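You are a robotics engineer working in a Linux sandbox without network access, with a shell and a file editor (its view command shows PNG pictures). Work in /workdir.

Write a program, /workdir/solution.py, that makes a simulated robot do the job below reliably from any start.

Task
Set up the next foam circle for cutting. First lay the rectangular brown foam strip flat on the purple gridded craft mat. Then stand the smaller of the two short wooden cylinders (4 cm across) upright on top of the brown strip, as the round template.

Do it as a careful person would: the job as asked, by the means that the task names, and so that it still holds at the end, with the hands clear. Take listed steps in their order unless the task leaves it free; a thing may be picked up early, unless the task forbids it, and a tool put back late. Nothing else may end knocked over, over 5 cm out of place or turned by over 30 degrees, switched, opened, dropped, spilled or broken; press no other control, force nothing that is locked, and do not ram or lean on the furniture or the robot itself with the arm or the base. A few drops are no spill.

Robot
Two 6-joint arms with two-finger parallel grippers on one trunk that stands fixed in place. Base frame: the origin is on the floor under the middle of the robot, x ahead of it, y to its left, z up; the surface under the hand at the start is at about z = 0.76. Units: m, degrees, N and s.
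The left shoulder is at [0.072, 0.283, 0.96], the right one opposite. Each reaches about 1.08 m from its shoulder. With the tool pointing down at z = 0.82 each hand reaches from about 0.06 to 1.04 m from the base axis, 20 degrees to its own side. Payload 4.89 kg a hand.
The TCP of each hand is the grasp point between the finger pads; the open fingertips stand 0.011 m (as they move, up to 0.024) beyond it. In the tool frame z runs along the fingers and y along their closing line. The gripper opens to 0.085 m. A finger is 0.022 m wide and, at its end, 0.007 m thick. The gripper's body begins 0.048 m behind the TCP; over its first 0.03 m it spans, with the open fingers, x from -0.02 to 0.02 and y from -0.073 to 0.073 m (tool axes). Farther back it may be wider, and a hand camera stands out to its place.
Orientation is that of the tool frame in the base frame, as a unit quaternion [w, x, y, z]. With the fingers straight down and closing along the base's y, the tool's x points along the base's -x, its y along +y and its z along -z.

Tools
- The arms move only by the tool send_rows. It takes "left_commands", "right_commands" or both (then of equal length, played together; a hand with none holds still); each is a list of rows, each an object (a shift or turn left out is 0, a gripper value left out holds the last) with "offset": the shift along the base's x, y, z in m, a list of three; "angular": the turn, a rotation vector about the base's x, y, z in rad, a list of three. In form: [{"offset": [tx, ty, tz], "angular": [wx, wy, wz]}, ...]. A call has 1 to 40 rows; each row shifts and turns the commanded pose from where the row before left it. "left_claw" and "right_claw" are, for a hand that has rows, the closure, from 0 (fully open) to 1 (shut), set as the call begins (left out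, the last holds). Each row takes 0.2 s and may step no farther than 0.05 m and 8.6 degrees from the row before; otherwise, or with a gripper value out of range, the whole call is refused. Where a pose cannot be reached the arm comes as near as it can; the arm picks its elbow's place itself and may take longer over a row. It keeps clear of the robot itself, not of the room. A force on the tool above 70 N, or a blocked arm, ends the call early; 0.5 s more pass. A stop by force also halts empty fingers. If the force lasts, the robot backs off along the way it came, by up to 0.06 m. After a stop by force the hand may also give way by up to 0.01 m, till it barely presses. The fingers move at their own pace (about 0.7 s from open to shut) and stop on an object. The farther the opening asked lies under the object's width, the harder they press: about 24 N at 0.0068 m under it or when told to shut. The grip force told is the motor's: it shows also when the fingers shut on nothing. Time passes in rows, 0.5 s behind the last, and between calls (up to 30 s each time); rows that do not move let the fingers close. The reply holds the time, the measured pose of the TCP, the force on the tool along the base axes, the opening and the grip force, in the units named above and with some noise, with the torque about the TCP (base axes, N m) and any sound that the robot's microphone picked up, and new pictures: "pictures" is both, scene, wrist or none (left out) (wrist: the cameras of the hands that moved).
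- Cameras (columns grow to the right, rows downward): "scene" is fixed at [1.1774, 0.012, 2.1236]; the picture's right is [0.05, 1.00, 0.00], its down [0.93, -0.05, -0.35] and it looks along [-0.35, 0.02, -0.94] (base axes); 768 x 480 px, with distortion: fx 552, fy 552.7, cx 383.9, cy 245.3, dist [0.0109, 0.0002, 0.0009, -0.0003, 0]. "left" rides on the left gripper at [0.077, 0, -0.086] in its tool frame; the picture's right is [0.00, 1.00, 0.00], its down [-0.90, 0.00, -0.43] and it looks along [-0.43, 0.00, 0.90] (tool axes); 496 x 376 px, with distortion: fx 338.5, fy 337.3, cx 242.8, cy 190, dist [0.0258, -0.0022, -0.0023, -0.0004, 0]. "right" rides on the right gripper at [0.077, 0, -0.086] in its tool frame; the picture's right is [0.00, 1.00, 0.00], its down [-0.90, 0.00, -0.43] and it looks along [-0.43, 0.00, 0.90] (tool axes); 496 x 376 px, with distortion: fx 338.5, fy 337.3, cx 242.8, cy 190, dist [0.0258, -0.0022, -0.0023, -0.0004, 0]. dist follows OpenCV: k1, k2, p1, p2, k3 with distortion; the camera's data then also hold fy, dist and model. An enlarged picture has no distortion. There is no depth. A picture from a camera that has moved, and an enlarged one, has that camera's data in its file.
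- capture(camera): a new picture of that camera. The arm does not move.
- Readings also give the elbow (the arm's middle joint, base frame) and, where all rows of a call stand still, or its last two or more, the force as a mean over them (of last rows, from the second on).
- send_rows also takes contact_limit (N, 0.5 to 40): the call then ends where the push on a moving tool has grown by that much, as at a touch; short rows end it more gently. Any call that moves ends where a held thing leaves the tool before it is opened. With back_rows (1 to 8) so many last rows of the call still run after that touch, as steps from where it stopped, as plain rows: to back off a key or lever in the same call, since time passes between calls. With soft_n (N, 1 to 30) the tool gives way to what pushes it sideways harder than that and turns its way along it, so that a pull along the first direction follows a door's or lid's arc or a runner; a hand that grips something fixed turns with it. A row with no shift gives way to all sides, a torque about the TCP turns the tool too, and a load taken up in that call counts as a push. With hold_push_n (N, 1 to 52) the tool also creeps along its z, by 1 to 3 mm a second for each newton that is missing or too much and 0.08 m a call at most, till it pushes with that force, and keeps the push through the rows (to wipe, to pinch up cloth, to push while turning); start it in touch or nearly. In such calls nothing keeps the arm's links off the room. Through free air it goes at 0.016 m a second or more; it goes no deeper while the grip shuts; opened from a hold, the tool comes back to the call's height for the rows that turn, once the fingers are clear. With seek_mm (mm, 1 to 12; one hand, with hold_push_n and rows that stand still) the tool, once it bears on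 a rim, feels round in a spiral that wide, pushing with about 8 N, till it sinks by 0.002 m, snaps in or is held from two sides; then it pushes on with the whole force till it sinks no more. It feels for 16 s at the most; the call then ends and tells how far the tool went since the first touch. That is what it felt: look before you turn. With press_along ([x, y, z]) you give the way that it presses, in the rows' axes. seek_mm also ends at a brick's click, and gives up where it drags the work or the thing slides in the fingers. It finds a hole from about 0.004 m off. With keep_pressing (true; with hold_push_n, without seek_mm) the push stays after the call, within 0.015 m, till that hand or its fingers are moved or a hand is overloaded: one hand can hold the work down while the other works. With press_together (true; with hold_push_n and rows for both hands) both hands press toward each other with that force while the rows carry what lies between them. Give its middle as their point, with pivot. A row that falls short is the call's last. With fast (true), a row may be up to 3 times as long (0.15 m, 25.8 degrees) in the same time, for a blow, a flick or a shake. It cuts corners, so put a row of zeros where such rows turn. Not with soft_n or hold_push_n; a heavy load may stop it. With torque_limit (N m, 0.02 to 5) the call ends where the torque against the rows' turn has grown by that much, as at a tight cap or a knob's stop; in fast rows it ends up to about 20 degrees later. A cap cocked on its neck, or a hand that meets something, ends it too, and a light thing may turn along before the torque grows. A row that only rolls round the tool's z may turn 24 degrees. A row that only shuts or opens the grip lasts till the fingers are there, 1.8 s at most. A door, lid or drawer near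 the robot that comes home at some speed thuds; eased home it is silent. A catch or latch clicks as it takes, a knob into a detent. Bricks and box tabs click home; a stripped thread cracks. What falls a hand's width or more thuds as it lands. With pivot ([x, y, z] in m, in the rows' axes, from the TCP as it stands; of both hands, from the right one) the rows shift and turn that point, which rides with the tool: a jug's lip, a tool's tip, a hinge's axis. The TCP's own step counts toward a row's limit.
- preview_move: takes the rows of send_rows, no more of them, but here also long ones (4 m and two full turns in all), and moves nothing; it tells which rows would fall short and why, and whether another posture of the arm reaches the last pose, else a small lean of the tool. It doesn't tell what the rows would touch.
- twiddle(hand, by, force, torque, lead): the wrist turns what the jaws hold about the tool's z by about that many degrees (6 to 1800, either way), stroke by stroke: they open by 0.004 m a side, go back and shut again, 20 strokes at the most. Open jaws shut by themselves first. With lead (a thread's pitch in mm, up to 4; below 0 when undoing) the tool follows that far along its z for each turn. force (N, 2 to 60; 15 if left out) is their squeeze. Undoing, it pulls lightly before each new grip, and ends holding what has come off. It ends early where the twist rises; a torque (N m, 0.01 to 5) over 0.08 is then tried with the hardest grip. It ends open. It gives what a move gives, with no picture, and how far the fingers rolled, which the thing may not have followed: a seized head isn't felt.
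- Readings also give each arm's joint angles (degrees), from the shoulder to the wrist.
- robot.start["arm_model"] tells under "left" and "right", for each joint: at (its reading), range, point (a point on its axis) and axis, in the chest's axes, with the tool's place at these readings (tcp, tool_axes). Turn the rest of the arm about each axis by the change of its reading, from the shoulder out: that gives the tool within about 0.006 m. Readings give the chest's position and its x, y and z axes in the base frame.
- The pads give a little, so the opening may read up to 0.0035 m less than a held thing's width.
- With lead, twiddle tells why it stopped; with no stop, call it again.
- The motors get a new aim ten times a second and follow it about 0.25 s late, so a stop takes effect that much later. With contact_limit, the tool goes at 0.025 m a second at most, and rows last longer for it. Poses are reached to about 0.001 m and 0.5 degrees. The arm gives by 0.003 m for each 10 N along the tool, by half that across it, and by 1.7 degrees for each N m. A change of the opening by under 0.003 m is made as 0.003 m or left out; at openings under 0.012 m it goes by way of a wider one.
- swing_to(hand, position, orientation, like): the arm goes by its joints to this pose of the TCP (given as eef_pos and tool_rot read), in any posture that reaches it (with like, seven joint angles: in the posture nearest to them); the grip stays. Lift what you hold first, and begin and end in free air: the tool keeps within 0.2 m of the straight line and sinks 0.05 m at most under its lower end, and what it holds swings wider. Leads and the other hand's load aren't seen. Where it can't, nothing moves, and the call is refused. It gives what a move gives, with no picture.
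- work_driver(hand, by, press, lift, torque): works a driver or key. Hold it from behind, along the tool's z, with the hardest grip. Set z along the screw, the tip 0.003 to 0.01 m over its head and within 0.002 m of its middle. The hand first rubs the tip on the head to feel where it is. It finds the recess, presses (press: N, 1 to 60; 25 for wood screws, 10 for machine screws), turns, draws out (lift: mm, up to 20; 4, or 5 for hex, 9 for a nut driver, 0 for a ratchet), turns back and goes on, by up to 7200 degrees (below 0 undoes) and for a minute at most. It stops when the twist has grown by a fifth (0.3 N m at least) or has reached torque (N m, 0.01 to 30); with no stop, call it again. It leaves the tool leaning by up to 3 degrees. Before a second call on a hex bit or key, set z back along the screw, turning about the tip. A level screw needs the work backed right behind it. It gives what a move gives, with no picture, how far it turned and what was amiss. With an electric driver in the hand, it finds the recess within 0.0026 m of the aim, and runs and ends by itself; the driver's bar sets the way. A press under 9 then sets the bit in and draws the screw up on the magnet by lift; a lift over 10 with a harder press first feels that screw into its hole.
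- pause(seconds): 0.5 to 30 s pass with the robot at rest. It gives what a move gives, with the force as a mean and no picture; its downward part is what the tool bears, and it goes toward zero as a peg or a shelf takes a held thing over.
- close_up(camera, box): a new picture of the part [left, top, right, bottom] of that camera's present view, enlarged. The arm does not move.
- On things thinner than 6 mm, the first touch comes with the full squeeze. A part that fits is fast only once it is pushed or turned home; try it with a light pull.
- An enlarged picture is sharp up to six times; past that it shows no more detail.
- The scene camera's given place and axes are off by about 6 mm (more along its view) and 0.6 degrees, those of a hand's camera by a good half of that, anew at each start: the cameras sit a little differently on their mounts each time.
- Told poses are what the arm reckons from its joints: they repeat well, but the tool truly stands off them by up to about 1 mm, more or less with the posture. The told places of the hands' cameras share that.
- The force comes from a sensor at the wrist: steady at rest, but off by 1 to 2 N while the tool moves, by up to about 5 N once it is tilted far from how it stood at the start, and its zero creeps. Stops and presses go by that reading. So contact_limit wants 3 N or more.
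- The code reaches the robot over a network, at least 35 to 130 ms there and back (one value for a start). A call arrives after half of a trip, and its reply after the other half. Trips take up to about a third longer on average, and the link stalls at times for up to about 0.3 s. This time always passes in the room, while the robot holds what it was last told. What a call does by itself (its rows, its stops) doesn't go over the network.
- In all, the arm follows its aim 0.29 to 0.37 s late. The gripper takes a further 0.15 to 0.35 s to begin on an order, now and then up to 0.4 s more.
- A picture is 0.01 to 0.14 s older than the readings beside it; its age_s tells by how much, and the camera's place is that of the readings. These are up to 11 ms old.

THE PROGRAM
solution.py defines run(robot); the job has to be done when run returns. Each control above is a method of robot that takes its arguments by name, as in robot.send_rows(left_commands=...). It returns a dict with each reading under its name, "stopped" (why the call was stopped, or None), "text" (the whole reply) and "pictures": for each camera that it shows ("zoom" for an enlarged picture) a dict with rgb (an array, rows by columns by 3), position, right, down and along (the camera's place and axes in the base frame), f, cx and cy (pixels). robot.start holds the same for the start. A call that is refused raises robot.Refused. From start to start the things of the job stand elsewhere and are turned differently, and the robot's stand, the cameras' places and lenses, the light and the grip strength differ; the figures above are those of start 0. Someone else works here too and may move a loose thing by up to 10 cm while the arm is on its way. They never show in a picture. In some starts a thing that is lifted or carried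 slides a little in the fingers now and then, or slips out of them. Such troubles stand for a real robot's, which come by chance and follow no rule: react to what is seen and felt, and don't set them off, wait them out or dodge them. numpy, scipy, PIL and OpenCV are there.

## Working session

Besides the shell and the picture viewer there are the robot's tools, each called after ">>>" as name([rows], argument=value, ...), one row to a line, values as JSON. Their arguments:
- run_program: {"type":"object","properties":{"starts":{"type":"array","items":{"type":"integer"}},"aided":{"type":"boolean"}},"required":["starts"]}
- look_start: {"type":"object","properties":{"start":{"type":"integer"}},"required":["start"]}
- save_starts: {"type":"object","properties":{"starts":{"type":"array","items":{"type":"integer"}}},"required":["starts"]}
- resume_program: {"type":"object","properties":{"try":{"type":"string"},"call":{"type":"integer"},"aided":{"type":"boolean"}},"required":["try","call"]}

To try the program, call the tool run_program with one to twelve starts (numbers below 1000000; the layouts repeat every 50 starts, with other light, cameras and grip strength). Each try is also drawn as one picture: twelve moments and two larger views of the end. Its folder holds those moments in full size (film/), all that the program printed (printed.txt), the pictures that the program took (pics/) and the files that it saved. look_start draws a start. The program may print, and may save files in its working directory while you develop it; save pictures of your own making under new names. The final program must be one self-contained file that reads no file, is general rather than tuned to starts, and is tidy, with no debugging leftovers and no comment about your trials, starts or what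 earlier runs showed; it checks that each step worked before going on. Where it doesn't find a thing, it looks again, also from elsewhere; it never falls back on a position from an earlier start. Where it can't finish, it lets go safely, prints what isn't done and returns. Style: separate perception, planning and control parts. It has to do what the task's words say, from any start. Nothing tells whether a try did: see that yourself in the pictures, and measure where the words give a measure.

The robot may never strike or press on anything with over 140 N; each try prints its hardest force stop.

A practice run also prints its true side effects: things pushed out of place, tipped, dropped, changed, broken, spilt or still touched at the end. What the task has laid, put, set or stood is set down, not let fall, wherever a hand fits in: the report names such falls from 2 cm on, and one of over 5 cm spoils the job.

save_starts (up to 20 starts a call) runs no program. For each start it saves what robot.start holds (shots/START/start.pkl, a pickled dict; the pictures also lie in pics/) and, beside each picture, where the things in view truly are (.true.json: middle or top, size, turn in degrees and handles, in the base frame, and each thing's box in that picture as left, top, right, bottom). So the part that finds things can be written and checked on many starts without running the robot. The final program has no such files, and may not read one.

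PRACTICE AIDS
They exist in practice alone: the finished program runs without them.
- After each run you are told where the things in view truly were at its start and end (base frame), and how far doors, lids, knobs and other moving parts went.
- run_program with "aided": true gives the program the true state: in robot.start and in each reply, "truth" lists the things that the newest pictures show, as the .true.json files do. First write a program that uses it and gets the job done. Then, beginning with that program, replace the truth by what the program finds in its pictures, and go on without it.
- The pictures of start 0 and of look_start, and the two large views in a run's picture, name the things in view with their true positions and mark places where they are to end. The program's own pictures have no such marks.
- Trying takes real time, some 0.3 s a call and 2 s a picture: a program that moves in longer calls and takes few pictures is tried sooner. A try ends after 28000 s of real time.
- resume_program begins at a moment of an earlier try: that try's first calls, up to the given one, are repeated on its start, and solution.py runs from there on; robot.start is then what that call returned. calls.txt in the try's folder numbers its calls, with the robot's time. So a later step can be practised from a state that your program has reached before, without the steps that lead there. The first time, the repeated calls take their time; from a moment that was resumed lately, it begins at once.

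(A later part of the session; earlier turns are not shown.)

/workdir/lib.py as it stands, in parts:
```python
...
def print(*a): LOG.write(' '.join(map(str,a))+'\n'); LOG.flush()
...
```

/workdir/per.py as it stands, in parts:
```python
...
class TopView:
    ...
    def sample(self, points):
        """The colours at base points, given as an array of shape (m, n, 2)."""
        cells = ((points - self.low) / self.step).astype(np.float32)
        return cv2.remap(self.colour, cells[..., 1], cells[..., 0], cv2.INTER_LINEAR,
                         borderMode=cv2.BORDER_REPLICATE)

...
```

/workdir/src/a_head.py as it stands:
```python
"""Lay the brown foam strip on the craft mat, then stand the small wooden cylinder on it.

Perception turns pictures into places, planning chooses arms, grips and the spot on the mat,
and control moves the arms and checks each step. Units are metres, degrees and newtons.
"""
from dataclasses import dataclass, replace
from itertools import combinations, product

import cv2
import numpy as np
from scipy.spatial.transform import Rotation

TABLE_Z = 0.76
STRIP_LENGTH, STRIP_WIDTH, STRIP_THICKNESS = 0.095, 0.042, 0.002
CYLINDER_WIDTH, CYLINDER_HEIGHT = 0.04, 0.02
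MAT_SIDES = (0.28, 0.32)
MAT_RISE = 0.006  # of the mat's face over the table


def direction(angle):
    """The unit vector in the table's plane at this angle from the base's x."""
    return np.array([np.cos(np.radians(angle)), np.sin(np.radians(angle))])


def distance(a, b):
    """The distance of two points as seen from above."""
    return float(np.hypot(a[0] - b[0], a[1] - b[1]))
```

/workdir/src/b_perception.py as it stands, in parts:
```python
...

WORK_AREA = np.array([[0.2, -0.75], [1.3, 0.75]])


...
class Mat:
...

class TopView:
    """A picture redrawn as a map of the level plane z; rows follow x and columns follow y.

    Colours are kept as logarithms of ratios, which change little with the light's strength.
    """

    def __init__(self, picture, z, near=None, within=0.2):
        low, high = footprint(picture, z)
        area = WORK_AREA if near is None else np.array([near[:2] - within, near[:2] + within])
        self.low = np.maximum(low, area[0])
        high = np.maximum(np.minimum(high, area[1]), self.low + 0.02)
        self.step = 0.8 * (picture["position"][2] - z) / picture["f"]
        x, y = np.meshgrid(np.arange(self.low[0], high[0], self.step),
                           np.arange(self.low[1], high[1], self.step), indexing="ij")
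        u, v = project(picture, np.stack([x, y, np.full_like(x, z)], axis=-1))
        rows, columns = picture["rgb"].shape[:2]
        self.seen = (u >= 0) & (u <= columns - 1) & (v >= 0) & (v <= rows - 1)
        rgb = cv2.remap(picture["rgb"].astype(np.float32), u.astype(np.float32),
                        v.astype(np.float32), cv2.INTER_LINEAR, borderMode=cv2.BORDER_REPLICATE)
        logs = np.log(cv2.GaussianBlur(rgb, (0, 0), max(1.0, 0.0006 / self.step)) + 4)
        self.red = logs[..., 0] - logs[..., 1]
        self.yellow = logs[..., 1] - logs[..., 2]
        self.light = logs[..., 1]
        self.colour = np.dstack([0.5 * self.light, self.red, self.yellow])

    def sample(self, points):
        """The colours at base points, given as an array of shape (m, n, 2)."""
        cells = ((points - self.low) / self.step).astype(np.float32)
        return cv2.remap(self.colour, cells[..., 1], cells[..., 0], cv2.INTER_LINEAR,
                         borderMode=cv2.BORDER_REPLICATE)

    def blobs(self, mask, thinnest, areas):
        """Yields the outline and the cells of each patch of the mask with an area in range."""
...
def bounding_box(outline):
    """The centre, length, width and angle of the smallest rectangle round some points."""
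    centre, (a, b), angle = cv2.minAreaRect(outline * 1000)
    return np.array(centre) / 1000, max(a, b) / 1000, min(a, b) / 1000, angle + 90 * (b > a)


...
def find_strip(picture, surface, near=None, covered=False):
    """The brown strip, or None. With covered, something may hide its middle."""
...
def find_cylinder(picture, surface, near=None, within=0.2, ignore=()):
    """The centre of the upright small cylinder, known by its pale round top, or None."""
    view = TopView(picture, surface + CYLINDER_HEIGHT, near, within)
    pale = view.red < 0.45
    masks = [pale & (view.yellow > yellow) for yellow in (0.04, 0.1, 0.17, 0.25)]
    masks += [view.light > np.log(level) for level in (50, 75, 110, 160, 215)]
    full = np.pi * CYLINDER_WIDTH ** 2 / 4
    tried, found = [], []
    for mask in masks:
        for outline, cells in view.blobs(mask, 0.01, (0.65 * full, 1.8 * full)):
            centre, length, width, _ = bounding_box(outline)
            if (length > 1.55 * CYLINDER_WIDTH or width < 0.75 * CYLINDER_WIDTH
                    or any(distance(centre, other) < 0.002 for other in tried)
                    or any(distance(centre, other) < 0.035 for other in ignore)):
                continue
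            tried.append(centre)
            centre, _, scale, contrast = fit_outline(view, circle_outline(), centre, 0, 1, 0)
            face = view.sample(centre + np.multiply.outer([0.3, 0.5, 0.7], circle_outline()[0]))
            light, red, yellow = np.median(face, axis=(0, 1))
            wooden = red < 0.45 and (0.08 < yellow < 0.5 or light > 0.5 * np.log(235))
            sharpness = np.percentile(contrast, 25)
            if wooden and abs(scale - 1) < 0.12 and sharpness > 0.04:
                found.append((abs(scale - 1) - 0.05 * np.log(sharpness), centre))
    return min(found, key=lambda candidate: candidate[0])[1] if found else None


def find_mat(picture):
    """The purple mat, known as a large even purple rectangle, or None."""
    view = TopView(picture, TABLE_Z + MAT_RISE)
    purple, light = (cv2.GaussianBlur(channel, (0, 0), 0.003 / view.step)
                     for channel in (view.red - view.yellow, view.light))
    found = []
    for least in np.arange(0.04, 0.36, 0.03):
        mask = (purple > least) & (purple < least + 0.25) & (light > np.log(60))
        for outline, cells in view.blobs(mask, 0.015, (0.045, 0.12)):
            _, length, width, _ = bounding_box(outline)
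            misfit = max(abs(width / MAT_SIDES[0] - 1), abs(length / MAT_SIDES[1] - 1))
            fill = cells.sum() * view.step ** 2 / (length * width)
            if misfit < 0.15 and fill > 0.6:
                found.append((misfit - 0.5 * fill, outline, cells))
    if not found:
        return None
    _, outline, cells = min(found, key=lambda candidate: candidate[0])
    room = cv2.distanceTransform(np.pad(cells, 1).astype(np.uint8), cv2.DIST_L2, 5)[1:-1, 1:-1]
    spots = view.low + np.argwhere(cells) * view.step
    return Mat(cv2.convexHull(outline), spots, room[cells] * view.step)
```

View /workdir/m1.png

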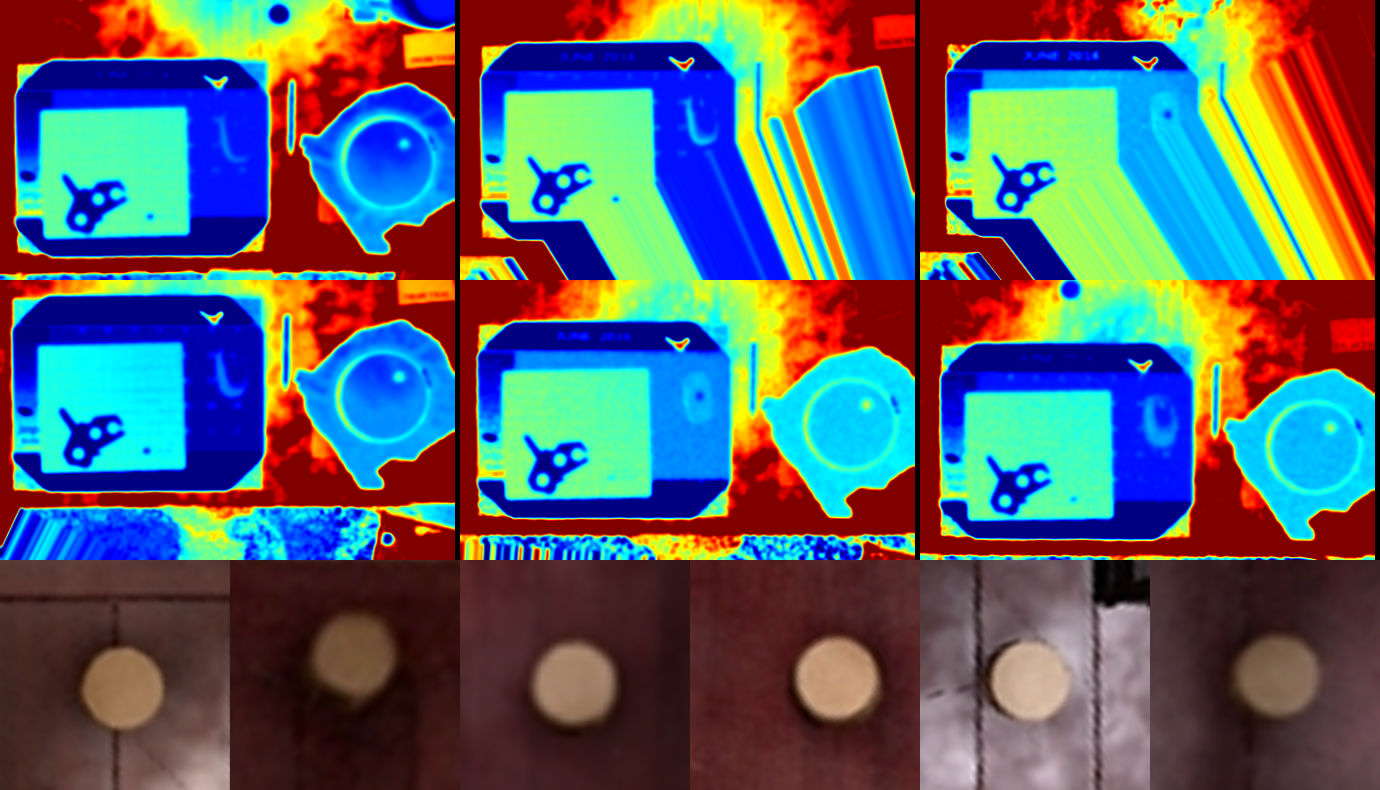

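```bash
cd /workdir; python3 - <<'E'
s=open('src/b_perception.py').read()
s=s.replace('''        logs = np.log(cv2.GaussianBlur(rgb, (0, 0), max(1.0, 0.0006 / self.step)) + 4)
        self.red = logs[..., 0] - logs[..., 1]
        self.yellow = logs[..., 1] - logs[..., 2]
        self.light = logs[..., 1]
        self.colour = np.dstack([0.5 * self.light, self.red, self.yellow])
''','''        self.rgb = cv2.GaussianBlur(rgb, (0, 0), max(0.9, 0.0005 / self.step))
        self.red, self.yellow, self.light = tints(self.rgb)
''')
s=s.replace('''class TopView:
    """A picture redrawn as a map of the level plane z; rows follow x and columns follow y.

    Colours are kept as logarithms of ratios, which change little with the light's strength.
    """
''','''def tints(rgb):
    """Redness and yellowness, as log ratios that the light's strength leaves alone, and light."""
    logs = np.log(rgb + 4)
    return logs[..., 0] - logs[..., 1], logs[..., 1] - logs[..., 2], rgb[..., 1]


class TopView:
    """A picture redrawn as a map of the level plane z; rows follow x and columns follow y."""
''')
s=s.replace("cv2.remap(self.colour, cells","cv2.remap(self.rgb, cells")
s=s.replace("view.light > np.log(level)","view.light > level")
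s=s.replace('''            light, red, yellow = np.median(face, axis=(0, 1))
            wooden = red < 0.45 and (0.08 < yellow < 0.5 or light > 0.5 * np.log(235))
            sharpness = np.percentile(contrast, 25)
            if wooden and abs(scale - 1) < 0.12 and sharpness > 0.04:
                found.append((abs(scale - 1) - 0.05 * np.log(sharpness), centre))
''','''            red, yellow, light = tints(np.median(face, axis=(0, 1)))
            wooden = red < 0.45 and (0.08 < yellow < 0.5 or light > 235)
            sharpness = np.percentile(contrast, 20) / light
            DBG.append((centre, scale, sharpness, red, yellow, light, np.percentile(contrast, 20) / np.median(contrast),face[...,1].std()/light))
            if wooden and abs(scale - 1) < 0.12 and sharpness > 0.04:
                found.append((abs(scale - 1) - 0.02 * np.log(sharpness), centre))
''')
a=s.index('def find_mat')
s=s[:a]+'''def find_mat(picture):
    """The mat, known as a broad pale patch that is more purple than all round it, or None."""
    view = TopView(picture, TABLE_Z + MAT_RISE)
    purple, yellow, light = (cv2.GaussianBlur(channel, (0, 0), 0.002 / view.step)
                             for channel in (view.red - view.yellow, view.yellow, view.light))
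    found = []
    for least in np.arange(0.04, 0.36, 0.03):
        mask = (purple > least) & (purple < least + 0.25) & (yellow < 0.08) & (light > 60)
        for outline, cells in view.blobs(mask, 0.015, (0.5 * MAT_AREA, 1.15 * MAT_AREA)):
            gap = cv2.distanceTransform((~cells).astype(np.uint8), cv2.DIST_L2, 5) * view.step
            around = purple[view.seen & (gap > 0.006) & (gap < 0.015)]
            margin = min(np.percentile(purple[cells], 10) - least,
                         least - np.percentile(around, 60))
            if margin > 0.01 and cv2.contourArea(cv2.convexHull(outline)) < 1.15 * MAT_AREA:
                found.append((margin, outline, cells))
    if not found:
        return None
    _, outline, cells = max(found, key=lambda candidate: candidate[0])
    room = cv2.distanceTransform(np.pad(cells, 1).astype(np.uint8), cv2.DIST_L2, 5)[1:-1, 1:-1]
    spots = view.low + np.argwhere(cells) * view.step
    return Mat(cv2.convexHull(outline), spots, room[cells] * view.step)


'''
s=s.replace("WORK_AREA = ","DBG=[]\nWORK_AREA = ")
open('src/b_perception.py','w').write(s)
s=open('src/a_head.py').read()
s=s.replace("MAT_SIDES = (0.28, 0.32)","MAT_AREA = 0.28 * 0.32")
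open('src/a_head.py','w').write(s)
E
cat src/a_head.py src/b_perception.py > per.py; cat > test_scene.py <<'E'
import json,pickle,numpy as np,time,sys
from per import *
import per
np.set_printoptions(precision=0,suppress=True,linewidth=200)
good=[];bad=[]
for i in range(40):
    s=pickle.load(open(f'shots/{i}/start.pkl','rb')); p=s['pictures']['scene']
    t=json.load(open(f'shots/{i}/pics/000_scene.true.json'))['things']
    if hasattr(per,'DBG'): per.DBG.clear()
    st=find_strip(p,0.76); cy=find_cylinder(p,0.76); m=find_mat(p)
    e=lambda c,k: None if c is None else (c-t[k]['centre'][:2])*1000
    mb=None if m is None else bounding_box(m.outline[:,0])
    es,ec,em=e(st and st.centre,0),e(cy,2),e(mb and mb[0],1)
    if any(x is None or np.abs(x).max()>25 for x in (es,ec,em)) or np.abs(es-em).max()>8 or m.room.max()<0.078:
        print(i,'strip',es,'cyl',ec,'mat',em,mb and np.array(mb[1:3])*1000,m and round(m.room.max()*1000))
    for d in getattr(per,'DBG',[]):
        (good if distance(d[0],t[2]['centre'])<0.035 else bad).append((i,*(d[0]-t[1]['centre'][:2]),*d[1:]))
np.set_printoptions(precision=2,suppress=True,linewidth=200)
if good:
    good=np.array(good); bad=np.array(bad)
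    print('scale sharp red yellow light even std'); print(np.percentile(good[:,3:],[0,5,50,95,100],axis=0))
    print(bad[(abs(bad[:,3]-1)<0.15)&(bad[:,4]>0.03)&(bad[:,5]<0.45)&((bad[:,6]>0.08)|(bad[:,7]>235))][:40])
E
python3 test_scene.py
```

```text
0 strip [6. 3.] cyl [10.  6.] mat [ 11. -20.] [371. 287.] 92
1 strip [ -7. -13.] cyl [ -7. -13.] mat [ -2. -32.] [375. 286.] 92
2 strip [-20.  -4.] cyl [-19.  -3.] mat [-17. -25.] [368. 283.] 91
3 strip [-9. -4.] cyl [-8. -2.] mat [ -5. -23.] [373. 285.] 92
4 strip [-10.  -9.] cyl [-10.  -9.] mat [-11. -29.] [370. 284.] 92
5 strip [-7. -7.] cyl [-8. -6.] mat [ -5. -32.] [378. 283.] 92
6 strip [ 1. -7.] cyl [ 3. -6.] mat [  4. -30.] [368. 283.] 91
7 strip [-14.   3.] cyl [-12.   4.] mat [-16. -21.] [366. 281.] 92
8 strip [8. 3.] cyl [6. 4.] mat [  9. -18.] [370. 285.] 92
9 strip [ 4. -9.] cyl [  5. -16.] mat [  2. -38.] [373. 285.] 92
10 strip [-10.   4.] cyl [-10.   4.] mat [-10. -18.] [368. 282.] 91
11 strip [-2.  2.] cyl [-1.  2.] mat [  1. -23.] [378. 287.] 93
12 strip [1. 9.] cyl [698.  90.] mat [  3. -13.] [369. 283.] 91
13 strip [3. 4.] cyl [3. 4.] mat [  7. -17.] [373. 285.] 92
14 strip [ 2. -0.] cyl [ 4. -0.] mat [  6. -26.] [372. 285.] 92
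15 strip [-7.  5.] cyl [-5.  6.] mat [ -5. -25.] [376. 285.] 92
16 strip [11. -8.] cyl [ 13. -10.] mat [ 11. -30.] [377. 285.] 92
17 strip [-4. -0.] cyl [-4. -1.] mat [ -5. -22.] [364. 281.] 89
18 strip [ 10. -12.] cyl [ 10. -11.] mat [ 13. -34.] [371. 286.] 92
19 strip [-9.  2.] cyl [-5.  2.] mat [ -4. -25.] [367. 283.] 91
20 strip [  3. -12.] cyl [  4. -11.] mat [ -2. -30.] [366. 281.] 91
21 strip [-0. 16.] cyl [ 1. 16.] mat [ 2. -9.] [366. 281.] 90
22 strip [ 5. 13.] cyl [ 3. 15.] mat [ 8. -3.] [373. 287.] 93
23 strip [ -6. -13.] cyl [ -4. -14.] mat [ -4. -40.] [379. 283.] 90
24 strip [-15.   1.] cyl [-13.   4.] mat [-12. -23.] [372. 284.] 91
25 strip [10. 13.] cyl [11. 14.] mat [ 14. -11.] [375. 287.] 92
26 strip [-18. -16.] cyl [-17. -16.] mat [-17. -37.] [367. 281.] 91
27 strip [-20. -20.] cyl [-21. -16.] mat [-17. -38.] [372. 284.] 92
28 strip [-6. -1.] cyl [-4. -1.] mat [-11. -28.] [369. 281.] 91
29 strip [-5.  5.] cyl [-1.  4.] mat [ -4. -21.] [369. 282.] 91
30 strip None cyl [ 0. -4.] mat [  3. -27.] [377. 289.] 92
31 strip [-3.  2.] cyl [-5.  3.] mat [ -1. -18.] [370. 286.] 92
32 strip [1. 8.] cyl [2. 8.] mat [ -0. -18.] [373. 281.] 91
33 strip [ 1. -1.] cyl [ 3. -2.] mat [  3. -24.] [369. 285.] 92
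34 strip [-7. 11.] cyl [-6. 11.] mat [ -5. -16.] [377. 282.] 91
35 strip [ 7. -5.] cyl [ 3. -3.] mat [  9. -22.] [370. 286.] 92
36 strip [-13.   8.] cyl [-12.   9.] mat [-12. -13.] [370. 284.] 92
37 strip [-4. -5.] cyl [-1. -5.] mat [ -2. -33.] [375. 284.] 92
38 strip [-1.  6.] cyl [0. 6.] mat [  2. -16.] [371. 290.] 92
39 strip [-1.  6.] cyl [0. 4.] mat [  1. -22.] [375. 282.] 90
scale sharp red yellow light even std
[[  0.94   0.14   0.02   0.13  81.06   0.26   0.02]
 [  0.95   0.22   0.13   0.14  91.57   0.57   0.02]
 [  0.99   0.62   0.2    0.21 150.23   0.89   0.04]
 [  1.     0.75   0.3    0.35 211.32   0.95   0.06]
 [  1.01   0.75   0.34   0.37 249.73   0.97   0.06]]
[[  0.    -0.7    0.42   1.08   0.12   0.3    0.14  77.1    0.61   0.06]
 [  1.    -0.7    0.33   0.91   0.04   0.25   0.11 103.87   0.39   0.06]
 [  1.    -0.76  -0.1    0.88   0.09   0.44   0.23  45.57   0.56   0.07]
 [  1.     0.14  -0.5    1.12   0.18   0.15   0.19 167.57   0.42   0.04]
 [  1.    -0.71   0.46   0.91   0.06   0.23   0.09 114.99   0.62   0.05]
 [  3.     0.22   0.76   0.89   0.19   0.36   0.12  47.02   0.62   0.1 ]
 [  3.    -0.67   0.27   0.88   0.13   0.35   0.11  57.07   0.55   0.15]
 [  3.     0.13  -0.49   1.11   0.17   0.19   0.19 138.74   0.4    0.05]
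 [  3.     0.13  -0.49   1.11   0.18   0.19   0.19 138.65   0.41   0.05]
 [  4.     0.25  -0.13   1.08   0.23   0.2    0.12   5.37   0.53   0.15]
 [  6.    -0.76   0.25   0.95   0.09   0.43   0.15  38.93   0.42   0.08]
 [  7.    -0.79  -0.65   1.07   0.06   0.25   0.12  80.22   0.39   0.08]
 [  8.     0.12  -0.17   0.99   0.05  -0.26   0.18  59.1    0.06   0.01]
 [  8.    -0.72  -0.65   1.06   0.05   0.3    0.19  78.58   0.4    0.06]
 [ 10.    -0.71  -0.28   1.     0.06   0.44   0.27  35.74   0.33   0.08]
 [ 10.    -0.7   -0.22   0.92   0.1    0.43   0.26  36.6    0.58   0.09]
 [ 10.    -0.63  -0.22   1.     0.09   0.42   0.27  36.94   0.55   0.1 ]
 [ 10.     0.22  -0.11   1.06   0.31   0.08   0.13   3.42   0.39   0.31]
 [ 12.     0.28  -0.32   0.89   0.27   0.43   0.15  16.15   0.56   0.24]
 [ 12.     0.29   0.15   0.99   0.25   0.43   0.2   20.61   0.63   0.23]
 [ 12.    -0.23  -0.39   1.14   0.14   0.06   0.11 110.95   0.23   0.39]
 [ 13.     0.14  -0.49   1.11   0.14   0.08   0.11 181.53   0.32   0.06]
 [ 13.    -0.16  -0.49   0.98   0.04   0.16   0.15 179.91   0.45   0.02]
 [ 14.     0.25   0.76   0.9    0.11   0.36   0.12  46.15   0.61   0.14]
 [ 14.    -0.6   -0.22   0.89   0.12   0.31   0.08  55.84   0.57   0.09]
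 [ 14.     0.25   0.77   0.92   0.07   0.31   0.09  55.84   0.42   0.09]
 [ 15.     0.3   -0.1    0.91   0.17   0.33   0.11   5.72   0.47   0.41]
 [ 15.     0.11  -0.46   1.11   0.18   0.23   0.22 136.53   0.39   0.1 ]
 [ 15.     0.11  -0.46   1.1    0.18   0.24   0.22 136.2    0.38   0.1 ]
 [ 17.    -0.75   0.15   0.99   0.08   0.4    0.19  38.65   0.39   0.09]
 [ 17.     0.12  -0.46   1.03   0.23   0.14   0.19 107.85   0.45   0.12]
 [ 19.    -0.76  -0.2    0.94   0.14   0.42   0.19  36.67   0.54   0.15]
 [ 21.    -0.75  -0.31   0.85   0.11   0.41   0.21  39.8    0.51   0.09]
 [ 24.     0.22  -0.02   1.04   0.29   0.27   0.1    5.19   0.45   0.28]
 [ 24.     0.22   0.73   0.86   0.18   0.4    0.21  42.14   0.62   0.11]
 [ 24.    -0.76   0.22   0.87   0.08   0.37   0.18  52.47   0.48   0.07]
 [ 24.    -0.69  -0.69   0.9    0.05   0.23   0.11  84.77   0.35   0.05]
 [ 24.    -0.63  -0.69   1.14   0.07   0.23   0.12  82.99   0.45   0.07]
 [ 26.     0.1   -0.48   1.09   0.27   0.13   0.18 123.74   0.54   0.11]
 [ 30.    -0.75   0.44   0.87   0.04   0.23   0.11  98.33   0.39   0.08]]
```

```bash
cd /workdir; python3 - <<'E'
s=open('src/b_perception.py').read()
a=s.index("            wooden = red < 0.45"); b=s.index("    return min(found, key=lambda candidate: candidate[0])[1] if found else None")
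s=s[:a]+'''            wooden = red < 0.45 and light > 45 and (0.08 < yellow < 0.5 or light > 235)
            sharpness = np.percentile(contrast, 20) / max(light, 1)
            mottling = face[..., 1].std() / max(light, 1)
            if wooden and abs(scale - 1) < 0.11 and sharpness > 0.06:
                found.append((abs(scale - 1) + 0.5 * mottling - 0.04 * np.log(sharpness), centre))
'''+s[b:]
s=s.replace("DBG=[]\n","")
s=s.replace('''                found.append((margin, outline, cells))
    if not found:
        return None
    _, outline, cells = max(found, key=lambda candidate: candidate[0])
''','''                found.append((margin, cells))
    if not found:
        return None
    _, cells = max(found, key=lambda candidate: candidate[0])
    even = (cells & (purple > np.median(purple[cells]) - 0.06)
            & (light > 0.65 * np.median(light[cells])))
    outline, cells = next(view.blobs(even, 0.012, (0.4 * MAT_AREA, np.inf)), (None, None))
    if outline is None:
        return None
''')
open('src/b_perception.py','w').write(s)
E
cat src/a_head.py src/b_perception.py > per.py; python3 test_scene.py
```

```text
0 strip [6. 3.] cyl [10.  6.] mat [ 11. -10.] [345. 284.] 91
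2 strip [-20.  -4.] cyl [-19.  -3.] mat [-17. -13.] [342. 281.] 89
4 strip [-10.  -9.] cyl [-10.  -9.] mat [-11. -29.] [362. 280.] 89
6 strip [ 1. -7.] cyl [ 3. -6.] mat [  5. -28.] [363. 281.] 90
7 strip [-14.   3.] cyl [-12.   4.] mat [-16.  -9.] [338. 278.] 89
14 strip [ 2. -0.] cyl [ 4. -1.] mat [  7. -25.] [364. 281.] 90
15 strip [-7.  5.] cyl [-5.  6.] mat [-5. -4.] [330. 280.] 89
17 strip [-4. -0.] cyl [-4. -1.] mat [ -5. -11.] [340. 278.] 88
19 strip [-9.  2.] cyl [-5.  2.] mat [ -3. -20.] [355. 281.] 89
21 strip [-0. 16.] cyl [ 1. 16.] mat [ 2. -6.] [361. 280.] 90
25 strip [10. 13.] cyl [11. 14.] mat [15. -0.] [348. 284.] 91
28 strip [-6. -1.] cyl [-4. -1.] mat [-11. -11.] [329. 277.] 89
30 strip None cyl [ 0. -4.] mat [  3. -15.] [344. 284.] 90
33 strip [ 1. -1.] cyl [ 3. -2.] mat [  3. -24.] [365. 281.] 90
37 strip [-4. -5.] cyl [-1. -5.] mat [ -2. -18.] [336. 278.] 89
39 strip [-1.  6.] cyl [0. 4.] mat [ 1. -2.] [327. 279.] 88
```

```bash
cd /workdir; cat > dbg.py <<'E'
import json,pickle,numpy as np,cv2
from per import *
ims=[]
for i in (4,6,14,33):
    s=pickle.load(open(f'shots/{i}/start.pkl','rb')); p=s['pictures']['scene']
    m=find_mat(p); c=m.spots.mean(0)
    v=TopView(p,0.766,c,0.25)
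    im=v.rgb[...,::-1].astype(np.uint8).copy()
    mask=np.zeros(im.shape[:2],np.uint8); ij=np.round((m.spots-v.low)/v.step).astype(int); mask[ij[:,0],ij[:,1]]=1
    cs,_=cv2.findContours(cv2.morphologyEx(mask,cv2.MORPH_CLOSE,np.ones((3,3))),cv2.RETR_LIST,cv2.CHAIN_APPROX_NONE); cv2.drawContours(im,cs,-1,(0,255,0),1)
    ims.append(cv2.resize(im,(340,340)))
    k=m.spots[:,1].argmin(); q=m.spots[k]+[0,0.012]
    g=np.stack(np.meshgrid(np.linspace(-.005,.005,5),np.linspace(-.005,.005,5)),-1)
    print(i,np.round(tints(v.sample(q+g).mean((0,1))),2),np.round(tints(v.sample(c+[-.05,0]+g*4).mean((0,1))),2))
cv2.imwrite('m1.png',np.hstack(ims))
E
python3 dbg.py
```

```text
4 [ 1.5000e-01 -2.0000e-02  1.1529e+02] [ 1.6000e-01 -5.0000e-02  1.5591e+02]
6 [ 0.16 -0.11 97.14] [  0.15  -0.15 139.6 ]
14 [ 1.4000e-01 -9.0000e-02  1.0232e+02] [ 1.4000e-01 -1.2000e-01  1.4652e+02]
33 [ 1.1000e-01 -9.0000e-02  1.0581e+02] [ 1.1000e-01 -1.2000e-01  1.4289e+02]
```

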